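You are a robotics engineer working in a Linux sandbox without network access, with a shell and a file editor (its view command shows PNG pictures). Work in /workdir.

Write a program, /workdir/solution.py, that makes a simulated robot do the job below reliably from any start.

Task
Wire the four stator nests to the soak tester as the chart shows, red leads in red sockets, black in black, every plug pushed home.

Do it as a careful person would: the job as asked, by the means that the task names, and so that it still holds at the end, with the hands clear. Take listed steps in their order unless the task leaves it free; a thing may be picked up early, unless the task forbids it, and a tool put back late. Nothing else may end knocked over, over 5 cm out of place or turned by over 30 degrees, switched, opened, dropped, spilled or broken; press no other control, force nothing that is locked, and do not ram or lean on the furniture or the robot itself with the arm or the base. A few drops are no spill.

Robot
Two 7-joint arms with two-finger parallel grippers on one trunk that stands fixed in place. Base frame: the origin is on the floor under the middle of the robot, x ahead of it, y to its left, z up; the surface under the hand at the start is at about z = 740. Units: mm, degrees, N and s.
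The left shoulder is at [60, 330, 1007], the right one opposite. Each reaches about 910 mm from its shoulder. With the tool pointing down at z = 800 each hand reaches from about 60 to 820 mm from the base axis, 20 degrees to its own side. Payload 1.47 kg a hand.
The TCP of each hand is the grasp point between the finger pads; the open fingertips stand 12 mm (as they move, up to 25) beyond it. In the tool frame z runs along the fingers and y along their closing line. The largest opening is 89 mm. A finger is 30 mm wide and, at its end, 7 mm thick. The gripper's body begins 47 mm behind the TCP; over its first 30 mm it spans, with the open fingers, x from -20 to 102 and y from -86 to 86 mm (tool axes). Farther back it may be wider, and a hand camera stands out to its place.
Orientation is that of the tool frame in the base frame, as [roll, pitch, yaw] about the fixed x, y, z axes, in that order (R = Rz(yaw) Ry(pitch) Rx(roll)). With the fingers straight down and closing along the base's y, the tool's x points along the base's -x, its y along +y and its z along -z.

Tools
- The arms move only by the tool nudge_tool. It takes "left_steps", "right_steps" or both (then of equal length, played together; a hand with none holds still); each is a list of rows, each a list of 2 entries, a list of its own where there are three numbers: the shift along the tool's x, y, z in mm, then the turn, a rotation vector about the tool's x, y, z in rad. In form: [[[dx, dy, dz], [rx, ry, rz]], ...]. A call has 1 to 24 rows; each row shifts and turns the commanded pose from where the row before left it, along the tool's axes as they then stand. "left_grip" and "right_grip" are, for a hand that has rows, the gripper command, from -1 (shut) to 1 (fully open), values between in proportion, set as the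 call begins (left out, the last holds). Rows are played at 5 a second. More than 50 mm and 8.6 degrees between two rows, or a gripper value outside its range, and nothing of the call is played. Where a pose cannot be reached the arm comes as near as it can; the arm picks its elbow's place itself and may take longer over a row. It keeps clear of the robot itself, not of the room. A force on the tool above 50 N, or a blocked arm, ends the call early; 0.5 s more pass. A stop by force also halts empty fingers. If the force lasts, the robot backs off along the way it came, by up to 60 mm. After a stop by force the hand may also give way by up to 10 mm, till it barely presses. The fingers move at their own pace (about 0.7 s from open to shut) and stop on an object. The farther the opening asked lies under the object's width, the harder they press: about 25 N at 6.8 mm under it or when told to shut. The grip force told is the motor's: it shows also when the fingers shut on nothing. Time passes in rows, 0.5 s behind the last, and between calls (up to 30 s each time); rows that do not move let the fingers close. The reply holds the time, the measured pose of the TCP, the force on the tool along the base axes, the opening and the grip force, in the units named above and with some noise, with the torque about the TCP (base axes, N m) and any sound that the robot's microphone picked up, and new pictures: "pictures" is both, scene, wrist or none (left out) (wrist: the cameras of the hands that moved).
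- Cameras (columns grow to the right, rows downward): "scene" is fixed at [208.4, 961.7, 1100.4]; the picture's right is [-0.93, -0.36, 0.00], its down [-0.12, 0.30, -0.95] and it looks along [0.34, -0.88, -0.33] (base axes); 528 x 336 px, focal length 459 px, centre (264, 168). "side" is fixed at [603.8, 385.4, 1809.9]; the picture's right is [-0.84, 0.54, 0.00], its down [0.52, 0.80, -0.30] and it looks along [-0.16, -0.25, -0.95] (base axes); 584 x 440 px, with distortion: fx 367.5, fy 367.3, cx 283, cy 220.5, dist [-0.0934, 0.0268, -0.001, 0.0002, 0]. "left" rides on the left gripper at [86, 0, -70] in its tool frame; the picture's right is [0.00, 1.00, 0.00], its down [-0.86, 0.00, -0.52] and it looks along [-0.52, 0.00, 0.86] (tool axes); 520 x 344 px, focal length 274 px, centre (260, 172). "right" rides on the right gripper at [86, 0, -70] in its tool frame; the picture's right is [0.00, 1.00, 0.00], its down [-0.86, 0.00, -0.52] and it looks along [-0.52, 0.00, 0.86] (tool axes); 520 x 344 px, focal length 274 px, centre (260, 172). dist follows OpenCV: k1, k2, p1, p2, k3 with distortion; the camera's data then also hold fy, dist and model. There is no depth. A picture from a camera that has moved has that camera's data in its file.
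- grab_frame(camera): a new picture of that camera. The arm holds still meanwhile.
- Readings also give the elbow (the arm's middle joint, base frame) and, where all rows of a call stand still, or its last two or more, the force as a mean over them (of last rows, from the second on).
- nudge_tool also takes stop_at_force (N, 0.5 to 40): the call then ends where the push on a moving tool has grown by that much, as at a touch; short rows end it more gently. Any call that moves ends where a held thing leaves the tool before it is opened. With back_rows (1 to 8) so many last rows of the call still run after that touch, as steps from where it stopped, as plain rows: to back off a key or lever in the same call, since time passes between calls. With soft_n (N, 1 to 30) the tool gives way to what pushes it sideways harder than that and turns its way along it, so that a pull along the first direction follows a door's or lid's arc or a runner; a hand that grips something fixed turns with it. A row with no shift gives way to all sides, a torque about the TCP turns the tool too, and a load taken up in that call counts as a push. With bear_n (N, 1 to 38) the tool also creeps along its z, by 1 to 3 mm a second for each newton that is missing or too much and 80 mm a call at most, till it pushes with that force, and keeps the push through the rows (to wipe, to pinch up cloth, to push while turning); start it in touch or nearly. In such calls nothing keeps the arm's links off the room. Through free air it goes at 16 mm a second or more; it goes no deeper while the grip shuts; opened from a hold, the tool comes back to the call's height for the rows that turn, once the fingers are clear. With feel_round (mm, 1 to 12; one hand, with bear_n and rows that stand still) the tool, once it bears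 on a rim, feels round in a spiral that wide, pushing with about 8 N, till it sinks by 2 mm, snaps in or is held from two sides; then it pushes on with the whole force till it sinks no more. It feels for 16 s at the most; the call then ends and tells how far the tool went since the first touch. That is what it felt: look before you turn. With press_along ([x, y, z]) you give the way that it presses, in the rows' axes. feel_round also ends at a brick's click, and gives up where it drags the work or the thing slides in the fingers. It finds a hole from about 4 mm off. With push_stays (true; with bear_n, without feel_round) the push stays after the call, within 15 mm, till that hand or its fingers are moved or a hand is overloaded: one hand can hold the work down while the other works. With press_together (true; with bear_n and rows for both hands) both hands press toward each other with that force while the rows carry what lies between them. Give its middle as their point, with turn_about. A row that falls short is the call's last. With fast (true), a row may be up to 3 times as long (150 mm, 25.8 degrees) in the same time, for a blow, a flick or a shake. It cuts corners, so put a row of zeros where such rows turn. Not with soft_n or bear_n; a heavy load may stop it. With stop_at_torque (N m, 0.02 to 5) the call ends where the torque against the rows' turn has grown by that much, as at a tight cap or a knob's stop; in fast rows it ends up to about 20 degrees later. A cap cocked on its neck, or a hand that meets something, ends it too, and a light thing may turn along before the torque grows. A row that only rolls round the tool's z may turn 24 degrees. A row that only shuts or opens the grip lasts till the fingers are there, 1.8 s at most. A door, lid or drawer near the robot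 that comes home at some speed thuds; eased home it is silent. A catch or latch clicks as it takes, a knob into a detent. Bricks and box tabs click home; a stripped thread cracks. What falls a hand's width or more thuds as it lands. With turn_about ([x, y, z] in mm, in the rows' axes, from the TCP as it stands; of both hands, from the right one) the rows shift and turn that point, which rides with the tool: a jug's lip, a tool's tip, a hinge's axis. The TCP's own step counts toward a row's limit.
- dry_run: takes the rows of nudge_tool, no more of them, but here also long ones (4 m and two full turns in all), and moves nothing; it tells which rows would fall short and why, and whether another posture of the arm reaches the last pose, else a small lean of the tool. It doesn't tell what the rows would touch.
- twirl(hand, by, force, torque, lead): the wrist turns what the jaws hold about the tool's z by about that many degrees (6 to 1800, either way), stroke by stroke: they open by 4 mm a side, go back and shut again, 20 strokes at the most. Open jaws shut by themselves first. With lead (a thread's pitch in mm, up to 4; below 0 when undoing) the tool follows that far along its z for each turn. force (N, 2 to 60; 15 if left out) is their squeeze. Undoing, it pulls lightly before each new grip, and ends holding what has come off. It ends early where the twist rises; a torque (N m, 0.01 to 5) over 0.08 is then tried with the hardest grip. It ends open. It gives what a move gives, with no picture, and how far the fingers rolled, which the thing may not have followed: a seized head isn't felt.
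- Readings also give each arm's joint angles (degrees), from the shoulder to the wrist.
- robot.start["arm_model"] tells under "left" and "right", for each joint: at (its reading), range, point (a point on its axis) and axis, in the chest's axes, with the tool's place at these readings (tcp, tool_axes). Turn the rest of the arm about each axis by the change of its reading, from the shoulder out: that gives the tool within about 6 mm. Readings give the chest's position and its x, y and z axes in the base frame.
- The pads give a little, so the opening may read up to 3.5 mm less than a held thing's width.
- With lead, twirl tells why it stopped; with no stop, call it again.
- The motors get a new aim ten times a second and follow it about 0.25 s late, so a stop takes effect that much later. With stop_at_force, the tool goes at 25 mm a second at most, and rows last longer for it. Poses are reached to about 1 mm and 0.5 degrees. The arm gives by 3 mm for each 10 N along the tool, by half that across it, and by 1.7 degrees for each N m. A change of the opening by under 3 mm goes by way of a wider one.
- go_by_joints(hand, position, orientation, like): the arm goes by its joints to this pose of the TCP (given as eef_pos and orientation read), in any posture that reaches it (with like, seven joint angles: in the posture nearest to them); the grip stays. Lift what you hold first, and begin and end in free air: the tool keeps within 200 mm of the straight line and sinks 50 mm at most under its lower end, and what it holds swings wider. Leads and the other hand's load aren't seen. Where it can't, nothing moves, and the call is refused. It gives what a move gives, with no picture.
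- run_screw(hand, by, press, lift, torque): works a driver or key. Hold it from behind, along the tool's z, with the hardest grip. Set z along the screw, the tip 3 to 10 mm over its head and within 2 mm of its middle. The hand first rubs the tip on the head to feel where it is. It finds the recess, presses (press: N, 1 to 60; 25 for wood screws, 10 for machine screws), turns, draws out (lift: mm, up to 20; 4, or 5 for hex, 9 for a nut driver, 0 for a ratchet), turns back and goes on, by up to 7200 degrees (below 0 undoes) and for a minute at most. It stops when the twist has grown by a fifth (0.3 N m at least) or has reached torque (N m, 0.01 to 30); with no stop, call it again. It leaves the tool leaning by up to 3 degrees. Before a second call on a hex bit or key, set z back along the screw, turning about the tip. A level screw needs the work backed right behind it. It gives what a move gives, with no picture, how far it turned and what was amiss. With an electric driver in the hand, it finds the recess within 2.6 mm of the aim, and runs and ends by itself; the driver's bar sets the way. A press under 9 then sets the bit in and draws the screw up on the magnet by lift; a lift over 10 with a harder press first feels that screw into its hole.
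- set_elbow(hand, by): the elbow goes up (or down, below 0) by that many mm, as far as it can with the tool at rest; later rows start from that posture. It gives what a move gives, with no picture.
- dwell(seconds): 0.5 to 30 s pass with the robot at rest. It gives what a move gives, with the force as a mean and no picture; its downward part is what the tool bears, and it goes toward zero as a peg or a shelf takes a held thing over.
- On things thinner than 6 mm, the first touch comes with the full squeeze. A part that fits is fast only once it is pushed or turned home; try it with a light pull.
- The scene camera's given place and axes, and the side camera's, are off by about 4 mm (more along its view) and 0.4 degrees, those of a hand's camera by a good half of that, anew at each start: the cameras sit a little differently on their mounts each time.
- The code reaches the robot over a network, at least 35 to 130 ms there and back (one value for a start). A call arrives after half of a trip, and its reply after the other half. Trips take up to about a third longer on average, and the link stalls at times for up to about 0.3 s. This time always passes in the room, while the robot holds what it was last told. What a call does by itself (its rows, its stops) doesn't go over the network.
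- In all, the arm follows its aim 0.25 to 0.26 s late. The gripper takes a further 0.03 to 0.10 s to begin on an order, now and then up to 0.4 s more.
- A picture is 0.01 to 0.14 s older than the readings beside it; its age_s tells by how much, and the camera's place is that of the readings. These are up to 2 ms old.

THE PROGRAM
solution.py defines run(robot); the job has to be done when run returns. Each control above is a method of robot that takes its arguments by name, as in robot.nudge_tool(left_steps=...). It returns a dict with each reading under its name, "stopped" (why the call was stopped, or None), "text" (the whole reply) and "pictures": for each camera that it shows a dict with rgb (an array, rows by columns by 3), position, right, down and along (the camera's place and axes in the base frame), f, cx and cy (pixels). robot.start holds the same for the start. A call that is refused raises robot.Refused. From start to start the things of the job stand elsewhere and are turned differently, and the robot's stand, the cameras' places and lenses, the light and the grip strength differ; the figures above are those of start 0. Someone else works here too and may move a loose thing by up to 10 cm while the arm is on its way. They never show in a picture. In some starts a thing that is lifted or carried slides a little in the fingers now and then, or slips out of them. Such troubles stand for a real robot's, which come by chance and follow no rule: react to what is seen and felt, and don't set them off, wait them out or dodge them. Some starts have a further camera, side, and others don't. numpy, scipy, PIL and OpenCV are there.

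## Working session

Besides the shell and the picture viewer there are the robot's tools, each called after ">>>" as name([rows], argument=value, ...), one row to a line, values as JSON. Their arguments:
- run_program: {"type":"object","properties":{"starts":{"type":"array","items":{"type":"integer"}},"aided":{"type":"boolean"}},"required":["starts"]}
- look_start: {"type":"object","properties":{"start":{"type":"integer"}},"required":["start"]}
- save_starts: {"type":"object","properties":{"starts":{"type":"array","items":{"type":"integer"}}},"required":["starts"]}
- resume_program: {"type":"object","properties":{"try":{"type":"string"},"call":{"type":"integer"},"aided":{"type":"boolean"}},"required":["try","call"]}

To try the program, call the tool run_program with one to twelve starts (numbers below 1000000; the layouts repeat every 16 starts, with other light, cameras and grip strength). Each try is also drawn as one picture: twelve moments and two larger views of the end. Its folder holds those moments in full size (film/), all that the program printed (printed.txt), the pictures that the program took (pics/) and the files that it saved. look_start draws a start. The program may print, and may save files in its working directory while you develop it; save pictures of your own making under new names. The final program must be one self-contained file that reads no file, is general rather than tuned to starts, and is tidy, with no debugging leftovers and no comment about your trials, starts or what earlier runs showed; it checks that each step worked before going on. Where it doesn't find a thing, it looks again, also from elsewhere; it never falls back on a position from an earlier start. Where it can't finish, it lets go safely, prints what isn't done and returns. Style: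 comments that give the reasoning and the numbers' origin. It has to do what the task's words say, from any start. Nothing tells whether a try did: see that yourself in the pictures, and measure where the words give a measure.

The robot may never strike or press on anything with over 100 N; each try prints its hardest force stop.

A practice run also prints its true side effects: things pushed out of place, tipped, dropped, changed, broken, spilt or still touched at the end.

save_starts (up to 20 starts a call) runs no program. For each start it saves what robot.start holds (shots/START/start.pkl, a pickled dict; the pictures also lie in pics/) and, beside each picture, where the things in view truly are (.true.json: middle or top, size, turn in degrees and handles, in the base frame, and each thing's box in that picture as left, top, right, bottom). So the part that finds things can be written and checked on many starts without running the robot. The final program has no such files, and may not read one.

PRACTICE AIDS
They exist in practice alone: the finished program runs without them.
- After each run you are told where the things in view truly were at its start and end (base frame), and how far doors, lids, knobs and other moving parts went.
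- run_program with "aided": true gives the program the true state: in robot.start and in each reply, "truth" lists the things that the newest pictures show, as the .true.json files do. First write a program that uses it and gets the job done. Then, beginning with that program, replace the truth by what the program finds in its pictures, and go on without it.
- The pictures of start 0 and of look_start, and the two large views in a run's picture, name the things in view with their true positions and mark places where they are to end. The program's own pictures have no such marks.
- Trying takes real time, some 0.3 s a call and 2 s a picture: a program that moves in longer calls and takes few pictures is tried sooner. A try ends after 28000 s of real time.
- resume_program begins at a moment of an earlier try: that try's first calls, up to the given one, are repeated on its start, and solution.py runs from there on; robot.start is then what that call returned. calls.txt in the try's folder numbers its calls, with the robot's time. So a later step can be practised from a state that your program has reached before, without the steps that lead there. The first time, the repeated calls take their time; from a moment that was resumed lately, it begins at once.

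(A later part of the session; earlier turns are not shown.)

View /workdir/out/m.png

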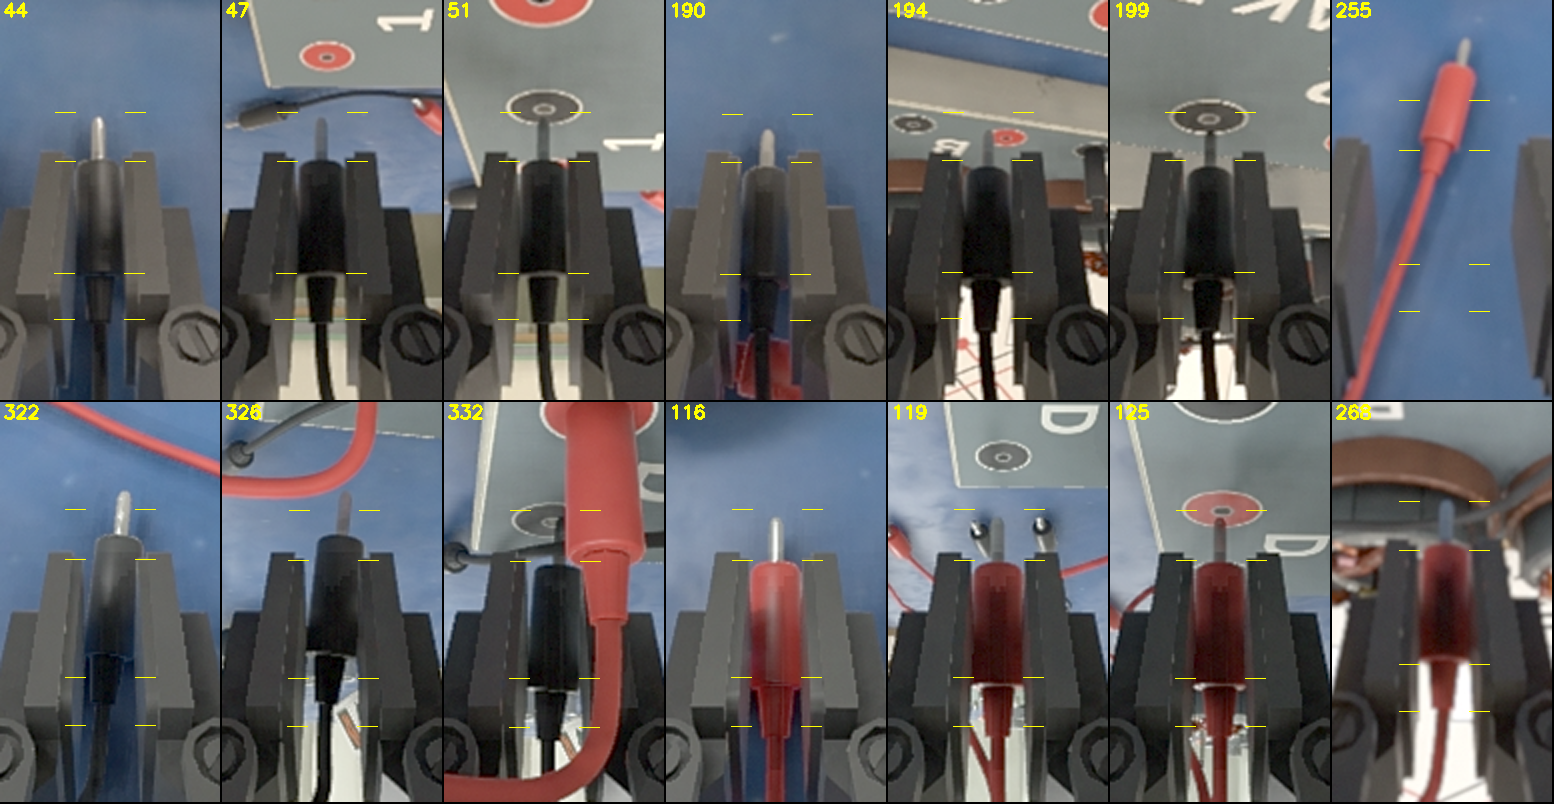

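```bash
cd /workdir; wc -l src/*.py; cat src/a_base.py
```

```text
  366 src/a_base.py
  128 src/b_bench.py
   28 src/c_chart.py
  218 src/d_scene.py
  154 src/e_plan.py
  133 src/f_work.py
  207 src/g_job.py
 1234 total
"""Wire the four stator nests to the soak tester as the chart shows.

The hand cameras are calibrated on the sockets, the chart is read, and each
hand then wires the leads that lie on its side, one plug after the other.
A lying plug is taken with the hand leaning 60 degrees over its cord; a
quarter turn about the fingers' closing line then stands it upright, with
the hand 30 degrees off the vertical and the plug in view of its camera.
Units: mm, degrees (radians where named so), N.
"""
import itertools

import cv2
import numpy as np
from scipy import ndimage
from scipy.optimize import least_squares, linear_sum_assignment, minimize
from scipy.spatial.transform import Rotation

UP = np.array([0.0, 0.0, 1.0])

# The parts, as measured in close pictures.
PIN, BARREL, RELIEF = 14.0, 28.0, 10.0   # lengths along a plug, from its tip
PLUG_RADIUS = 6.0
CORD = 335.0                             # from relief to relief
BOX_HEIGHT = 30.0
SOCKET_RADIUS = 9.4                      # inner edge of the white ring
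PAIR_PITCH, PAIR_WIDTH, ROW_GAP = 98.0, 48.0, 113.0

# The hand, in its tool frame.
BENCH_Z = 740.0                          # from the robot's description; only a first guess
MOUNT = np.array([86.0, 0.0, -70.0])     # nominal place of the camera
CAMERA_PITCH = 31.1                      # between its view and the tool's z
FINGER_TIP, FINGER_HALF, FINGER_THICK = 25.0, 15.0, 7.0   # with openings up to 35
FULL_OPENING = 89.0
OPENING = 28.0                           # 8 a side round a barrel, clear of its twin 38 away


class Trouble(Exception):
    """A step did not work; the caller looks again and retries."""


# ---------------------------------------------------------------- geometry

def unit(v):
    v = np.asarray(v, float)
    return v / np.linalg.norm(v)


def heading(yaw):
    return np.array([np.cos(np.radians(yaw)), np.sin(np.radians(yaw)), 0.0])


def yaw_of(v):
    return float(np.degrees(np.arctan2(v[1], v[0])))


def wrap(angle):
    return (angle + 180.0) % 360.0 - 180.0


def turn(axis, angle):
    return Rotation.from_rotvec(np.radians(angle) * unit(axis)).as_matrix()


def rotvec(matrix):
    return Rotation.from_matrix(matrix).as_rotvec()


def disc(radius):
    return cv2.getStructuringElement(cv2.MORPH_ELLIPSE, (2 * radius + 1, 2 * radius + 1))


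def ramp(values, zero, one):
    return np.clip((values - zero) / (one - zero), 0, 1)


def tool_axes(yaw, lean, roll=0.0):
    """Tool axes with the camera toward `yaw` and the fingers tipped by `lean`
    toward that side (below 0: away from it), then rolled about that heading."""
    h = heading(yaw)
    s, c = np.sin(np.radians(lean)), np.cos(np.radians(lean))
    x, z = c * h + s * UP, s * h - c * UP
    return turn(h, roll) @ np.stack([x, np.cross(z, x), z], 1)


def camera_pose(place, yaw, tilt):
    """Tool pose that puts the camera at `place`, the picture's top toward `yaw`,
    looking down and by `tilt` toward the picture's bottom."""
    axes = tool_axes(yaw, CAMERA_PITCH - tilt)
    return np.asarray(place, float) - axes @ MOUNT, axes


class Grid:
    """Cells on a level plane; rows run along the base's x, columns along its y."""

    def __init__(self, low, high, cell):
        self.low, self.cell = np.asarray(low, float)[:2], cell
        self.shape = tuple(np.ceil((np.asarray(high)[:2] - self.low) / cell).astype(int) + 1)
        self.xy = self.low + cell * np.moveaxis(np.indices(self.shape), 0, -1)

    @classmethod
    def around(cls, middle, half, cell):
        return cls(np.asarray(middle)[:2] - half, np.asarray(middle)[:2] + half, cell)

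    def points(self, z):
        return np.dstack([self.xy, np.full(self.shape, float(z))])

    def sample(self, values, points, outside=0.0, order=1):
        index = (np.asarray(points)[..., :2] - self.low) / self.cell
        flat = ndimage.map_coordinates(values, index.reshape(-1, 2).T, order=order, cval=outside)
        return flat.reshape(index.shape[:-1])


class View:
    """A hand camera's picture. Its place is taken from the TCP reading, in
    which all moves are made, and corrected by the hand's calibration."""

    def __init__(self, hand, picture):
        self.rgb = picture["rgb"].astype(np.float32)
        self.tcp, self.tool = hand.pose
        self.error = hand.camera_error
        u, _, v = np.linalg.svd(np.stack([picture[k] for k in ("right", "down", "along")], 1))
        self.given_axes = u @ v
        self.f = picture["f"]
        self.centre = np.array([picture["cx"], picture["cy"]]) - 0.5   # to pixel indices
        self.clear = self._outside_fingers(hand.opening)

    def placed(self, error=None):
        error = self.error if error is None else error
        return (self.tcp + self.tool @ (MOUNT + error[:3]),
                self.given_axes @ Rotation.from_rotvec(error[3:]).as_matrix())

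    def project(self, points, error=None):
        place, axes = self.placed(error)
        local = (np.asarray(points, float) - place) @ axes
        return self.centre + self.f * local[..., :2] / np.maximum(local[..., 2:], 1e-3)

    def ray(self, pixel):
        return self.placed()[1] @ np.append((pixel - self.centre) / self.f, 1.0)

    def _outside_fingers(self, opening):
        """Pixels not covered by the fingers and their links, with 3 mm to spare."""
        clear = np.ones(self.rgb.shape[:2], np.uint8)
        for side in (1, -1):
            for y0, y1, z0, z1 in ((-3, 12, -15, 28), (-3, 20, -25, 8), (-3, 45, -60, -12)):
                corners = np.array([[x, side * (opening / 2 + y), z] for x in (-18, 18)
                                    for y in (y0, y1) for z in (z0, z1)])
                pixels = self.project(self.tcp + corners @ self.tool.T)
                cv2.fillConvexPoly(clear, cv2.convexHull(pixels.astype(np.int32)), 0)
        return clear

    def at(self, points, image=None):
        """The picture's values where the points appear, and whether they are seen."""
        image = self.rgb if image is None else image
        pixels = np.clip(self.project(points), -9, 9999).astype(np.float32)
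        shape = pixels.shape[:-1]
        rows = np.resize(pixels, (-(-pixels.size // 2048), 1024, 2))   # OpenCV wants a modest 2-D array
        values = cv2.remap(image, rows, None, cv2.INTER_LINEAR, borderMode=cv2.BORDER_REPLICATE)
        seen = cv2.remap(self.clear, rows, None, cv2.INTER_NEAREST) > 0
        return np.resize(values, shape + image.shape[2:]), np.resize(seen, shape)


# -------------------------------------------------------------------- arms

class Kinematics:
    """The arm's chain from robot.start["arm_model"], to plan within its reach."""

    def __init__(self, model, chest):
        self.zero = np.radians(model["at"])
        self.low, self.high = np.radians(model["range"]).T
        self.points = np.array(model["point"]) + chest
        self.axes = np.array([unit(a) for a in model["axis"]])
        self.tcp, self.tool = np.array(model["tcp"]) + chest, np.array(model["tool_axes"]).T
        self.cross = np.array([np.cross(np.eye(3), a) for a in self.axes])

    def forward(self, joints):
        d = (joints - self.zero)[:, None, None]
        turns = np.eye(3) + np.sin(d) * self.cross + (1 - np.cos(d)) * self.cross @ self.cross
        rot, shift = np.eye(3), np.zeros(3)
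        points, axes = np.zeros((7, 3)), np.zeros((7, 3))
        for i in range(7):
            points[i], axes[i] = rot @ self.points[i] + shift, rot @ self.axes[i]
            rot = rot @ turns[i]
            shift = points[i] - rot @ self.points[i]
        return rot @ self.tcp + shift, rot @ self.tool, points, axes

    def solve(self, pose, joints):
        """Joints (radians) near the given ones that reach the pose, or None.
        They stay 4 degrees inside their range, and the elbow stays bent by 30:
        at 21 the arm is straight and can no longer correct its aim."""
        low, high = self.low + np.radians(4), self.high - np.radians(4)
        low[3] = np.radians(30)
        joints, best = np.clip(joints, low, high), np.inf
        for step in range(40):
            tcp, tool, points, axes = self.forward(joints)
            miss = np.r_[(pose[0] - tcp) / 300, rotvec(pose[1] @ tool.T)]
            size = np.abs(miss).max()
            if size < 2e-3:
                return joints
            if step > 8 and size > 0.98 * best:
                break
            best = min(best, size)
            jacobian = np.vstack([np.cross(axes, tcp - points).T / 300, axes.T])
            for _ in range(2):   # once more without the joints that push against their ends
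                move = jacobian.T @ np.linalg.solve(jacobian @ jacobian.T + 1e-3 * np.eye(6), miss)
                jacobian[:, ((joints <= low) & (move < 0)) | ((joints >= high) & (move > 0))] = 0
            joints = np.clip(joints + move * min(1.0, 0.4 / np.abs(move).max()), low, high)
        return None


class Link:
    """The robot and its latest readings."""

    def __init__(self, robot):
        self.robot, self.now = robot, dict(robot.start)

    def call(self, control, **arguments):
        reply = getattr(self.robot, control)(**arguments)
        self.now.update(reply)
        return reply


class Hand:
    STILL = [[0.0, 0.0, 0.0], [0.0, 0.0, 0.0]]
    POSTURE = [30, 25, -25, 110, 25, 70]   # joints 1 to 6: elbow up and a little out

    def __init__(self, link, name):
        self.link, self.name = link, name
        self.side = 1 if name == "left" else -1
        self.arm = Kinematics(link.now["arm_model"][name], np.array(link.now["chest position"]))
        self.camera_error = np.zeros(6)   # shift in tool axes, turn (radians) in the camera's

    def _reading(self, key):
        return np.array(self.link.now[f"{self.name}_{key}"], float)

    @property
    def pose(self):
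        angles = self._reading("orientation")
        return self._reading("eef_pos"), Rotation.from_euler("xyz", angles, degrees=True).as_matrix()

    @property
    def opening(self):
        return float(self._reading("grip_width"))

    @property
    def force(self):
        return self._reading("ft_force")

    @property
    def joints(self):
        return np.radians(self._reading("joint angles"))

    def yaw(self, left_yaw):
        """A heading given for the left hand, mirrored for the right one."""
        return wrap(self.side * left_yaw)

    def twist(self, axes):
        """The camera's heading, as for the left hand and in the span that joint 7 can turn through."""
        return (self.side * (yaw_of(axes[:, 1]) + 90) + 215) % 360 - 215

    def reach(self, pose):
        return self.arm.solve(pose, np.radians(self.POSTURE + [self.twist(pose[1]) + 20]))

    def between(self, start, goal, step, angle):
        """Poses on the straight way to the goal, turning the way round that joint 7 allows."""
        spin = self.side * (self.twist(goal[1]) - self.twist(start[1]))
        lean = rotvec(start[1].T @ turn(UP, -spin) @ goal[1])
        n = int(max(np.linalg.norm(goal[0] - start[0]) / step,
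                    np.hypot(spin, np.degrees(np.linalg.norm(lean))) / angle)) + 1
        return [(start[0] + s * (goal[0] - start[0]),
                 turn(UP, s * spin) @ start[1] @ Rotation.from_rotvec(s * lean).as_matrix())
                for s in np.arange(1, n + 1) / n]

    def look(self):
        return View(self, self.link.call("grab_frame", camera=self.name)["pictures"][self.name])

    def _rows(self, way, step, angle):
        (place, axes), rows = self.pose, []
        for goal, goal_axes in way:
            spin = rotvec(axes.T @ goal_axes)
            n = max(1, int(np.ceil(max(np.linalg.norm(goal - place) / step,
                                       np.degrees(np.linalg.norm(spin)) / angle))))
            for _ in range(n):
                rows.append([(axes.T @ (goal - place) / n).tolist(), (spin / n).tolist()])
                axes = axes @ Rotation.from_rotvec(spin / n).as_matrix()
            place = goal
        return rows

    def play(self, rows, opening=None, **options):
        """Play rows; the reply is that of the last call made."""
        if opening is not None:
            options[f"{self.name}_grip"] = 2 * opening / FULL_OPENING - 1
        for i in range(0, len(rows), 24):
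            reply = self.link.call("nudge_tool", **{f"{self.name}_steps": rows[i:i + 24]}, **options)
            if reply["stopped"]:
                break
        return reply

    def can_follow(self, way):
        reply = self.link.robot.dry_run(**{f"{self.name}_steps": self._rows(way, 500, 70)[:24]})
        return "fall short" not in reply["text"]

    def move(self, *way, opening=None, step=40.0, angle=8.0):
        """Go through the poses in straight lines; a last still row lets the arm settle."""
        reply = self.play(self._rows(way, step, angle) + [self.STILL], opening)
        if reply["stopped"]:
            raise Trouble(f"the {self.name} hand was stopped: {reply['stopped']}")

    def settle(self, pose, tolerance=0.5):
        """Correct the aim until the measured pose is the wanted one."""
        for _ in range(4):
            place, axes = self.pose
            if (np.linalg.norm(pose[0] - place) < tolerance
                    and np.degrees(np.linalg.norm(rotvec(axes.T @ pose[1]))) < 0.6):
                return
            self.move(pose)
        if np.linalg.norm(pose[0] - self.pose[0]) > tolerance + 1.5:
            raise Trouble(f"the {self.name} hand does not get to its place")

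    def shift(self, by, step=40.0, rest=1, **options):
        """Shift the aim by a vector in base axes, whatever the tool bears on."""
        place, axes = self.pose
        rows = self._rows([(place + by, axes)], step, 8.0)
        return self.play(rows + [self.STILL] * rest, **options)

    def grip(self, opening):
        self.play([self.STILL], opening)

    def swing(self, pose):
        """Go to a pose by the joints, in the usual posture; for free air only."""
        joints = self.reach(pose)
        if joints is None:
            raise Trouble(f"a pose is out of the {self.name} hand's reach")
        try:
            angles = Rotation.from_matrix(pose[1]).as_euler("xyz", degrees=True)
            self.link.call("go_by_joints", hand=self.name, position=pose[0].tolist(),
                           orientation=angles.tolist(), like=np.degrees(joints).tolist())
        except self.link.robot.Refused as why:
            raise Trouble(f"the {self.name} hand finds no way: {why}") from None

    def travel(self, pose, opening=None):
        """Go to a pose in free air: straight if the joints allow it, else by the joints.
        These also undo an upper arm that has wandered far from its usual posture."""
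        joints, way = self.reach(pose), self.between(self.pose, pose, 500, 45)
        straight = self.can_follow(way)
        if not straight or (joints is not None and abs(self.joints[2] - joints[2]) > np.radians(50)):
            try:
                self.swing(pose)
                way = [pose]
            except Trouble:
                if not straight:
                    raise
        self.move(*way, opening=opening)

    def look_from(self, place, yaw, tilt):
        """A picture from about there: a place out of reach is drawn toward the shoulder."""
        place, home = np.array(place, float), self.arm.points[0] + [350.0, 0.0, 0.0]
        for _ in range(12):
            pose = camera_pose(place, yaw, tilt)
            if self.reach(pose) is not None:
                break
            place[:2] += 20 * unit((home - place)[:2])
        self.travel(pose, OPENING)
        return self.look()

    def park(self):
        self.travel((np.array([380.0, self.side * 400, 1060.0]), tool_axes(self.yaw(-135), 0)), OPENING)
```

```bash
cd /workdir; cat src/d_scene.py
```

```text
# ---------------------------------------------------------- what is around

RED, BLACK, METAL = 0, 1, 2   # the first two are also the parity of their sockets' columns


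def table_blue(view):
    """The bench mat's blueness in this picture, whatever the camera's colour cast."""
    blue = blueness(view.rgb)[view.clear > 0]
    return max(float(np.percentile(blue, 80)), 0.12)


class Ground:
    """Heights over the bench: the boxes, whatever else stands there, and the plugs put in."""

    def __init__(self, bench):
        self.bench = bench
        self.grid = Grid.around(bench.middle, np.array([480, 820]), 4.0)
        self.fixed = bench.heights(self.grid.xy)
        self.things = np.zeros(self.grid.shape)
        self.table = np.ones(self.grid.shape, bool)
        self.standing = set()   # (row, column) of the sockets that hold a plug
        self._update()

    def _update(self):
        self.heights = np.maximum(self.fixed, self.things)
        for socket in self.standing:
            near = np.linalg.norm(self.grid.xy - self.bench.sockets[socket][:2], axis=2) < PLUG_RADIUS + 1
            self.heights[near] = BOX_HEIGHT + BARREL + RELIEF
        arches = self.heights + 25 * (self.heights == BOX_HEIGHT + BARREL + RELIEF)   # a cord rises from its plug
        self.grown = {4: cv2.dilate(self.heights, disc(1)), 16: cv2.dilate(arches, disc(4))}

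    def note(self, socket, filled):
        (self.standing.add if filled else self.standing.discard)(socket)
        self._update()

    def carve(self, views):
        """Whatever hides the blue mat in all views is a thing; it ends, at the most,
        at the height where a line of sight passes over it and meets the mat."""
        mats = [(blueness(v.rgb) > 0.55 * table_blue(v)).astype(np.float32) for v in views]
        sure = [cv2.erode(mat, disc(1)) for mat in mats]

        def free(points, masks):
            looks = [view.at(points, mask) for view, mask in zip(views, masks)]
            return np.any([(value > 0.9) & seen for value, seen in looks], axis=0)

        mat = free(self.grid.points(self.bench.floor), mats).astype(np.uint8)
        outline = cv2.convexHull(cv2.findNonZero(cv2.morphologyEx(mat, cv2.MORPH_OPEN, disc(3))))
        self.table = cv2.fillConvexPoly(np.zeros_like(mat), outline, 1) > 0
        ahead, left = self.bench.local(self.grid.xy)
        boxes = (np.abs(left) < self.bench.end + 50) & (np.abs(ahead - 38) < 170)
        hidden = cv2.morphologyEx((self.table & (mat == 0) & ~boxes).astype(np.uint8), cv2.MORPH_OPEN, disc(1))
        _, labels, sizes, _ = cv2.connectedComponentsWithStats(hidden)
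        large = sizes[:, cv2.CC_STAT_AREA] * self.grid.cell ** 2 > 1500   # three plugs cover less
        hidden = ndimage.binary_fill_holes((hidden > 0) & large[labels])
        self.things = np.zeros(self.grid.shape)
        for height in range(10, 360, 10):
            self.things[hidden] = height
            if height >= 190:   # only the chart behind the nests is taken to be taller
                hidden &= ahead > self.bench.row + 140
            if hidden.any():
                hidden[hidden] = ~free(self.grid.points(self.bench.floor + height)[hidden], sure)
        self._update()

    def room(self, points, margin=4):
        """Height of the points over what is under them or within the margin beside."""
        index = np.rint((points[..., :2] - self.grid.low) / self.grid.cell).astype(int)
        index = np.clip(index, 0, np.array(self.grid.shape) - 1)
        return points[..., 2] - self.bench.floor - self.grown[margin][index[..., 0], index[..., 1]]

    def shade(self, view, grid, height):
        """Cells of a grid, at their heights over the bench, that something hides from the view."""
        xy, height = grid.xy[::3, ::3], height[::3, ::3]
        eye = view.placed()[0] - self.bench.floor * UP
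        hidden = np.zeros(height.shape, bool)
        for level in (8, 18, 29, 40, 54, 67, 81, 120, 160):
            share = np.clip((level - height) / (eye[2] - height), 0, 1)[..., None]
            under = self.grid.sample(self.heights, xy + share * (eye[:2] - xy), order=0)
            hidden |= (under > level) & (level > height)
        return np.kron(hidden, np.ones((3, 3), bool))[:grid.shape[0], :grid.shape[1]]


class Plug:
    """A lying plug: the middle of its barrel and the heading of its pin."""

    def __init__(self, colour, middle, yaw, score):
        self.colour, self.middle, self.yaw, self.score = colour, np.asarray(middle), wrap(yaw), score
        self.partner, self.cord = None, None

    def point(self, along, across=0.0):
        along, across = np.asarray(along)[..., None], np.asarray(across)[..., None]
        return self.middle + along * heading(self.yaw) + across * heading(self.yaw + 90)

    def overlaps(self, other):
        apart = other.middle - self.middle
        return abs(apart @ heading(self.yaw)) < 24 and abs(apart @ heading(self.yaw + 90)) < 9


def plug_pattern():
    """Places (along, across) round a barrel's middle, and two sets of weights for its colour.
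    The first counts it where only a barrel reaches and on the cord, and against it all round
    those; the second tells how lopsided the barrel is, as a bare cord would fill one side."""
    along, across = np.mgrid[-42:43, -12:13].astype(float)
    side = np.abs(across)
    barrel, tail, pin = np.abs(along) < 14, along < -14, (along > 14) & (along < 26)
    rim = barrel & (side > 2) & (side < 6)
    parts = ((rim, 0.75),
             (barrel & (side > 7), -0.4),
             (tail & (side < 2), 0.25),
             (tail & (along > -30) & (side > 3) & (side < 8), -0.3),
             (pin & (side > 2) & (side < 8), -0.3),
             ((along > 29) & (side < 4), -0.25))
    weights = sum(weight * part / part.sum() for part, weight in parts)
    return along, across, np.stack([weights, 0.75 * rim * np.sign(across) / rim.sum()])


class Survey:
    """Maps, from above, of how much each millimetre looks like a red or a black lead."""

    ALONG, ACROSS, WEIGHTS = plug_pattern()

    def __init__(self, ground, views, middle, half):
        self.ground, self.views = ground, views
        self.grid = grid = Grid.around(middle, np.asarray(half), 1.0)
        self.surface = np.where(ground.bench.heights(grid.xy) >= BOX_HEIGHT, BOX_HEIGHT, 0.0)
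        taken = ((ground.things > 0) | (ground.fixed > BOX_HEIGHT) | ~ground.table).astype(np.uint8)
        self.open = ground.grid.sample(cv2.dilate(taken, disc(2)), grid.xy, order=0) == 0
        maps, seen = map(np.array, zip(*[self._look(view, PLUG_RADIUS) for view in views]))
        near = np.array([np.linalg.norm(grid.points(ground.bench.floor) - view.placed()[0], axis=2) ** -2
                         for view in views]) * seen
        self.seen = seen.any(0)
        self.mean = ((maps * near[:, None]).sum(0) / (near.sum(0) + 1e-12)).astype(np.float32)
        self.most = maps.max(0)
        self.leads = np.maximum(self.mean[RED], self.mean[BLACK])

    def _look(self, view, height):
        grid, ground, height = self.grid, self.ground, self.surface + height
        rgb, seen = view.at(np.dstack([grid.xy, ground.bench.floor + height]))
        seen &= self.open & ~ground.shade(view, grid, height)
        around = cv2.medianBlur(rgb.astype(np.uint8), 41).astype(np.float32)
        light = rgb[..., 2] / (around[..., 2] + 1)
        tint = blueness(rgb) / np.maximum(blueness(around), 0.4 * table_blue(view))
        # On the mat, shadows are as dark as a glossy black plug but stay blue; the boxes are grey.
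        black = np.where(self.surface > 0, ramp(light, 0.85, 0.6), ramp(light, 1.1, 0.85) * ramp(tint, 0.8, 0.35))
        red = redness(rgb) * ramp(-blueness(rgb), 0.0, 0.3)
        fringe = cv2.dilate(red, disc(2))   # red and blue blur into a dark grey
        metal = ramp(rgb[..., 1] / (around[..., 1] + 1), 1.15, 1.7) * (1 - red)
        return np.stack([red, black * (1 - fringe), metal]) * seen, seen

    def _score(self, pose, colour):
        plug = Plug(colour, [*pose[:2], 0.0], pose[2], 0)
        values = self.grid.sample(self.mean[colour], plug.point(self.ALONG, self.ACROSS))
        match, lopsided = (self.WEIGHTS * values).sum((1, 2))
        return match - abs(lopsided)

    def _glint(self, plug):
        """Of the bare pin: it tells a plug's front from its back, and a plug from a shadow."""
        points = plug.point(np.arange(16, 27)[:, None], np.arange(-2, 3))
        return self.grid.sample(self.mean[METAL], points).max(1).mean()

    def plugs(self, colour, least=0.5):
        """The plugs of a colour, best first: sought every 2 mm and 15 degrees, then fitted."""
        coarse = cv2.blur(self.mean[colour], (3, 3))[::2, ::2]
        offsets = 2.0 * np.moveaxis(np.indices((45, 45)) - 22, 0, -1)
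        yaws, scores = np.arange(-180.0, 180.0, 15.0), []
        for yaw in yaws:
            index = [offsets @ heading(yaw)[:2] - self.ALONG[0, 0], offsets @ heading(yaw + 90)[:2] - self.ACROSS[0, 0]]
            match, lopsided = (cv2.filter2D(coarse, -1, 4 * ndimage.map_coordinates(w, index, order=1))
                               for w in self.WEIGHTS)
            scores.append(match - np.abs(lopsided))
        scores = np.array(scores)
        best, found = scores.max(0), []
        for i, j in zip(*np.nonzero((best > least - 0.15) & (best == ndimage.maximum_filter(best, 5)))):
            first = np.append(self.grid.xy[2 * i, 2 * j], yaws[scores[:, i, j].argmax()])
            simplex = first + np.vstack([np.zeros(3), np.diag([1.5, 1.5, 6.0])])
            fit = minimize(lambda pose: -self._score(pose, colour), first, method="Nelder-Mead",
                           options=dict(initial_simplex=simplex, xatol=0.1, fatol=1))
            z = self.ground.bench.floor + self.surface[2 * i, 2 * j] + PLUG_RADIUS
            for pose in (fit.x, fit.x + [0, 0, 180]):
                plug = Plug(colour, [*pose[:2], z], pose[2], 0)
                plug.score = 0.75 * self._score(pose, colour) + 0.25 * self._glint(plug)
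                found.append(plug)
        plugs = []
        for plug in sorted(found, key=lambda p: -p.score):
            if plug.score > least and not any(p.overlaps(plug) for p in plugs):
                plugs.append(plug)
        return plugs

    def follow(self, plug, ends):
        """Follow a plug's cord, keeping the 400 likeliest ways at each step of 4 mm.
        For each end (point, heading of the cord or None, least length) this gives
        the mean evidence along the best way there, and that way."""
        own, other = self.most[plug.colour], self.most[1 - plug.colour]
        # What is hidden, or crossed by the other colour, speaks neither for nor against.
        own = cv2.GaussianBlur(ramp(own, 0.1, 0.7), (0, 0), 1.0)
        evidence = np.maximum(own, 0.45 * np.maximum(cv2.dilate(other, disc(2)), ~self.seen))
        bends = np.radians([0, -5, 5, -11, 11, -20, 20, -32, 32])
        ways = plug.point(-BARREL / 2 - RELIEF)[None, None, :2]
        angle, total = np.radians([plug.yaw + 180]), np.zeros(1)
        best = [(0.0, None)] * len(ends)
        for step in range(1, int((CORD + 60) / 4)):
            parent = np.repeat(np.arange(len(ways)), len(bends))
            angle = (angle[:, None] + bends).ravel()
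            place = ways[parent, -1] + 4 * np.c_[np.cos(angle), np.sin(angle)]
            total = (total[:, None] - 1.5 * bends ** 2).ravel() + self.grid.sample(evidence, place, outside=0.45)
            order = np.argsort(-total)
            state = np.rint(np.c_[place / 3, wrap(np.degrees(angle)) / 12][order]).astype(int) @ [1, 1 << 12, 1 << 24]
            keep = order[np.sort(np.unique(state, return_index=True)[1])[:400]]
            ways = np.concatenate([ways[parent[keep]], place[keep, None]], axis=1)
            angle, total = angle[keep], total[keep]
            for n, (end, yaw, length) in enumerate(ends):
                there = np.linalg.norm(ways[:, -1] - end[:2], axis=1) < 8
                if yaw is not None:
                    there &= np.cos(angle - np.radians(yaw)) > 0.7
                if 4 * step >= length and there.any() and total[there][0] / step > best[n][0]:
                    best[n] = (total[there][0] / step, ways[there][0])
        return best
```

```bash
cd /workdir; cat src/e_plan.py src/f_work.py
```

```text
# ----------------------------------------------------------------- planning

LEAN = 60.0         # of the hand over the cord; its underside is then 15 over the bench
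GRIP_BACK = 19.5    # of the fingers' lower corner behind the barrel's front; under 15 the
                    # other corner would meet the box before the plug is home
HOVER = 48.0        # of a pin over its socket on the way in: over the standing plugs' 38


def hand_surface():
    """Points on the fingers and on the rest of the hand, in tool axes, as measured in pictures."""
    fingers = [[x, side * (inner + y), z] for x in (-15, -5, 5, 15) for side in (1, -1)
               for inner in (PLUG_RADIUS, OPENING / 2)
               for y, z in ((0, 25), (7, 25), (8, 15), (10, 5), (14, -5), (18, -15), (26, -25), (33, -35), (36, -47))]
    ring = np.array([heading(a) for a in range(0, 360, 15)])
    body = [ring * [40, 50, 0] + z * UP for z in range(-50, -151, -14)] + [ring * [20, 30, 0] - 48 * UP]
    wrist = [ring * 46 + z * UP for z in range(-160, -281, -24)]
    outline = ((-60, -85), (-60, -102), (-60, -120), (-48, -85), (96, -66), (84, -72), (72, -79),
               (102, -75), (107, -85), (58, -95), (45, -108))
    boxes = [[x, y, z] for x, z in outline for y in (-21, -10, 0, 10, 21)]
    return np.array(fingers, float), np.vstack(body + wrist + [boxes])


class Hold:
    """A plug in the fingers: its tip and the way its pin points, in tool axes."""

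    def __init__(self, pose, tip, direction):
        self.tip, self.axis = (tip - pose[0]) @ pose[1], direction @ pose[1]

    def points(self):
        return self.tip - np.arange(0, PIN + BARREL + RELIEF, 8)[:, None] * self.axis

    def upright(self, yaw, tip):
        """The tool's pose with the pin straight down, its tip there and the camera toward yaw."""
        axes = tool_axes(yaw, -np.degrees(np.arctan2(self.axis[0], self.axis[2])))
        return tip - axes @ self.tip, axes


class Grasp:
    """A way to take a lying plug. With a skew, the closing fingers turn the plug into line."""

    def __init__(self, plug, lean=LEAN, skew=0.0, reverse=False):
        self.plug, self.lean, self.skew, self.reverse = plug, lean, skew, reverse
        self.direct = lean == LEAN and not reverse   # fit to put the plug in
        self.opening = OPENING + abs(skew) / 4
        self.yaw = plug.yaw + skew + 180 * reverse
        self.pin = heading(plug.yaw + skew)
        slope = np.tan(np.radians(max(abs(lean), 11.5)))
        # Otherwise the stretch of pad that is level with the plug's axis is centred on the barrel.
        ahead = BARREL / 2 - GRIP_BACK if self.direct else np.copysign(PLUG_RADIUS / 2, lean) * (slope - 1 / slope)
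        self.corner = plug.middle + ahead * heading(self.yaw) - PLUG_RADIUS * UP
        axes = tool_axes(self.yaw, lean)
        self.pose = self.corner - axes @ [-np.copysign(FINGER_HALF, lean), 0, FINGER_TIP], axes
        self.hold = Hold(self.pose, plug.middle + (BARREL / 2 + PIN) * self.pin, self.pin)

    def above(self, height, back=0.0):
        return self.pose[0] + height * UP - back * heading(self.yaw), self.pose[1]

    def clutter(self, survey):
        """How much of other leads lies where the fingers come down and close, 0 to 1."""
        along, across = np.mgrid[-10:11, 10:int(self.opening / 2) + 9]
        middle = self.plug.middle if not self.direct else self.corner - 4 * self.pin
        beside = Plug(None, middle, self.yaw, 0)
        return max(survey.grid.sample(survey.leads, beside.point(along, side * across)).mean() for side in (1, -1))


class Planner:
    """Poses and ways for one hand that are within its reach and clear of the things about."""

    FINGERS, BODY = hand_surface()
    BALL = np.array([unit(p) for p in itertools.product((-1, 0, 1), repeat=3) if any(p)])

    def __init__(self, hand, ground):
        self.hand, self.ground = hand, ground

    def room(self, pose, margin, points):
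        return self.ground.room(pose[0] + points @ pose[1].T, margin).min()

    def arm_room(self, joints):
        """Of the wrist and the forearm, taken as balls of 60."""
        points = self.hand.arm.forward(joints)[2]
        middles = points[5] + np.array([0, 0.2, 0.4])[:, None] * (points[3] - points[5])
        return self.ground.room(middles[:, None] + 60 * self.BALL, 16).min()

    def fits(self, pose):
        """Whether the hand can work there; the fingertips may be down on a surface."""
        if self.room(pose, 4, self.BODY) < 4 or self.room(pose, 4, self.FINGERS) < -1:
            return False
        joints = self.hand.reach(pose)
        return joints is not None and self.arm_room(joints) > 0

    def route(self, start, goal, hold=None):
        """A way to the goal: straight, or else up, over and down, as low as will do; or None."""
        points = np.vstack([self.FINGERS, self.BODY] + ([hold.points()] if hold else []))
        wanted = min(12, self.room(start, 16, points), self.room(goal, 16, points)) - 1
        for rise in (None, 0, 35, 70, 120, 190):
            stops = [start, goal]
            if rise is not None:
                level = max(start[0][2], goal[0][2]) + rise
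                stops[1:1] = [(np.append(place[:2], level), axes) for place, axes in stops]
            legs = list(zip(stops, stops[1:]))
            if all(self.room(pose, 4, points) > -1 and self.room(pose, 16, points) > wanted
                   for leg in legs for pose in self.hand.between(*leg, 12, 5)):
                way = [pose for leg in legs if np.any(leg[0][0] != leg[1][0]) or rise is None
                       for pose in self.hand.between(*leg, 500, 45)]
                if self._within_reach(start, way):
                    return way
        return None

    def _within_reach(self, start, way):
        joints = self.hand.reach(start)
        if joints is None:
            joints = self.hand.joints
        for leg in zip([start] + way, way):
            for pose in self.hand.between(*leg, 70, 20):
                joints = self.hand.arm.solve(pose, joints)
                if joints is None or self.arm_room(joints) < 0:
                    return False
        return True

    def stances(self, socket, hold):
        """(cost, yaw) of the ways for the hand to stand as it pushes a plug home."""
        found = []
        for yaw in map(self.hand.yaw, range(-210, 141, 10)):
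            home, hover = (hold.upright(yaw, self.ground.bench.sockets[socket] + h * UP) for h in (-PIN, HOVER))
            if self.fits(home) and self.hand.reach(hover) is not None:
                # The camera had better not come down on a standing plug's cord.
                found.append((max(0.0, 8 - self.room(home, 16, self.BODY)) / 20, yaw))
        return found

    def carry(self, start, hold, socket, yaw, first=None):
        """A way from the start to hover over the socket. With the lead's first plug in,
        it passes high over that one: the cord is then lifted clear of all other plugs."""
        sockets = self.ground.bench.sockets
        hover = hold.upright(yaw, sockets[socket] + HOVER * UP)
        if first is None:
            return self.route(start, hover, hold)
        for height in (190, 130):
            peak = hold.upright(yaw, sockets[first] + height * UP)
            ways = self.route(start, peak, hold), self.route(peak, hover, hold)
            if all(ways):
                return ways[0] + ways[1]
        return self.route(start, hover, hold)

    def approach(self, grasp):
        """A way from where the hand is to a look at the plug, just past the fingertips; or None."""
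        if self.fits(grasp.pose) and self.hand.reach(grasp.above(30)) is not None:
            for height, back in ((35, 45), (50, 25), (70, 0)):
                look = grasp.above(height, back)
                way = self.fits(look) and self.route(self.hand.pose, look)
                if way and self.route(look, grasp.above(15)) and self.hand.can_follow(way + [grasp.pose]):
                    return way
        return None


# ------------------------------------------------------------- the handwork

class Lost(Trouble):
    """The plug has left the fingers."""


class Worker:
    """One hand's steps with a plug: take it, put it in, lay it down."""

    def __init__(self, hand, ground):
        self.hand, self.ground, self.bench = hand, ground, ground.bench
        self.plan = Planner(hand, ground)

    def go(self, goal, hold=None, opening=None):
        way = self.plan.route(self.hand.pose, goal, hold)
        if way is None:
            raise Trouble("no clear way")
        self.hand.move(*way, opening=opening)

    def rise(self):
        """Up to where the hand is over everything on the bench."""
        place, axes = self.hand.pose
        if place[2] < self.bench.floor + 170:
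            self.hand.move((np.append(place[:2], self.bench.floor + 190), axes))

    def check_held(self):
        # A barrel reads 12.3; the pads give by up to 3.5.
        if self.hand.opening < 2 * PLUG_RADIUS - 3:
            raise Lost("the plug has slipped out of the fingers")

    def take(self, grasp, way):
        """Look again from close by, for the aim and as the lead may have been moved; then grip."""
        hand = self.hand
        hand.move(*way, opening=grasp.opening)
        old = grasp.plug
        close = Survey(self.ground, [hand.look()], old.middle, (75, 75))
        same = [p for p in close.plugs(old.colour, 0.35)
                if np.linalg.norm(p.middle - old.middle) < 12 and abs(wrap(p.yaw - old.yaw)) < 20]
        if not same:
            raise Trouble("the plug is not where it was seen")
        grasp = Grasp(same[0], grasp.lean, grasp.skew, grasp.reverse)
        self.go(grasp.above(15))
        hand.settle(grasp.above(15), 0.8)
        # The aim is 2 under the bench, so that the fingers surely touch it; then they back off.
        reply = hand.shift(-17 * UP, step=2.5, stop_at_force=3)
        high = hand.pose[0][2] - grasp.pose[0][2]
        say("touch", round(high, 1), reply["stopped"], hand.force, (hand.pose[0] - grasp.pose[0]).round(1))
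        if high > 5:
            raise Trouble("a finger came down on something")
        hand.shift((0.8 + max(hand.force[2], 0) / 4) * UP, rest=0)
        hand.grip(0)
        if not 2 * PLUG_RADIUS - 2 < hand.opening < 2 * PLUG_RADIUS + 4:
            raise Trouble(f"the fingers shut to {hand.opening:.1f}, not on a barrel")
        hold = self.measure_hold(grasp)
        hand.move(grasp.above(30))
        self.check_held()
        return hold

    def measure_hold(self, grasp):
        """The plug still lies level on the bench, so the picture tells where its pin ends."""
        view, (place, axes) = self.hand.look(), self.hand.pose
        pin = heading(yaw_of(axes[:, 1]) + 90 + 180 * grasp.reverse)
        tip = grasp.plug.middle + (BARREL / 2 + PIN) * pin
        tip -= ((tip - place) @ axes[:, 1]) * axes[:, 1]
        if grasp.direct:
            along = np.arange(-10, 10, 0.2)
            rgb, _ = view.at(Plug(None, tip, yaw_of(pin), 0).point(along[:, None], np.linspace(-1, 1, 5)))
            blue = np.clip(blueness(rgb.mean(1)) / table_blue(view), 0, 1)
            edge = np.convolve(blue, np.repeat([1, -1], 15) / 15, "valid")
            say("tip", round(along[edge.argmax() + 14] + 0.1, 1), round(edge.max(), 2), round(self.hand.opening, 1))
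            if edge.max() > 0.35:
                tip += (along[edge.argmax() + 14] + 0.1) * pin
        return Hold((place, axes), tip, pin)

    def put_in(self, hold, socket, yaw):
        """From hovering over the socket: enter, push till the plug snaps home, let go."""
        hand, hole = self.hand, self.bench.sockets[socket]

        def tip():
            place, axes = hand.pose
            return place + axes @ hold.tip

        self.check_held()
        view = hand.look()
        pixel = socket_pixel(view, hole, 4)
        if pixel is not None:
            eye, ray = view.placed()[0], view.ray(pixel)
            off = eye + ray * (hole[2] - eye[2]) / ray[2] - hole
            say("socket", round(off @ heading(yaw), 1), round(off @ heading(yaw + 90), 1))
        hand.move(hold.upright(yaw, hole + 3 * UP))
        hand.settle(hold.upright(yaw, hole + 3 * UP), 0.5)
        hand.look()
        self.check_held()
        heard = hand.shift(-12 * UP, step=2, stop_at_force=7)["text"]
        say("enter", (tip() - hole).round(1), hand.force)
        if tip()[2] > hole[2] - 3.5:
            hand.shift(4 * UP)
            reply = hand.play([hand.STILL] * 3, bear_n=13, feel_round=5, press_along=hold.axis.tolist())
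            heard = reply["text"]
            say("feel", (tip() - hole).round(1), hand.force, reply["stopped"], heard.split("\n")[-2:])
            if tip()[2] > hole[2] - 3.5:
                raise Trouble("the pin does not find its socket")
        for _ in range(4):
            if "snap" in heard:
                break
            heard = hand.shift(-min(tip()[2] - hole[2] + PIN + 6, 12) * UP, step=2, stop_at_force=max(16 - hand.force[2], 1))["text"]
            say("push", (tip() - hole).round(1), hand.force, "snap" in heard)
        if "snap" not in heard:
            raise Trouble("the plug does not snap home")
        self.ground.note(socket, True)
        self.let_go()

    def let_go(self):
        hand = self.hand
        hand.shift(np.clip(hand.force[2] - 2, 0, 20) / 4 * UP, rest=0)
        hand.grip(OPENING)
        place, axes = hand.pose
        hand.move((place + 25 * UP - 15 * axes[:, 2], axes), (place + 70 * UP - 25 * axes[:, 2], axes))

    def lay(self, grasp, goal):
        """Put the held plug down at the goal. Its last stretch is forward, to draw the cord straight."""
        hand, down = self.hand, Grasp(goal, grasp.lean, 0.0, grasp.reverse)
        place, axes = down.above(12)
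        behind = place + 15 * UP - 45 * heading(goal.yaw), axes
        if self.plan.fits(behind):
            self.go(behind, grasp.hold)
        self.go((place, axes), grasp.hold)
        self.check_held()
        hand.shift((down.pose[0][2] + 1 - hand.pose[0][2]) * UP, step=2.5, stop_at_force=3)
        hand.grip(OPENING)
        hand.shift(40 * UP)
```

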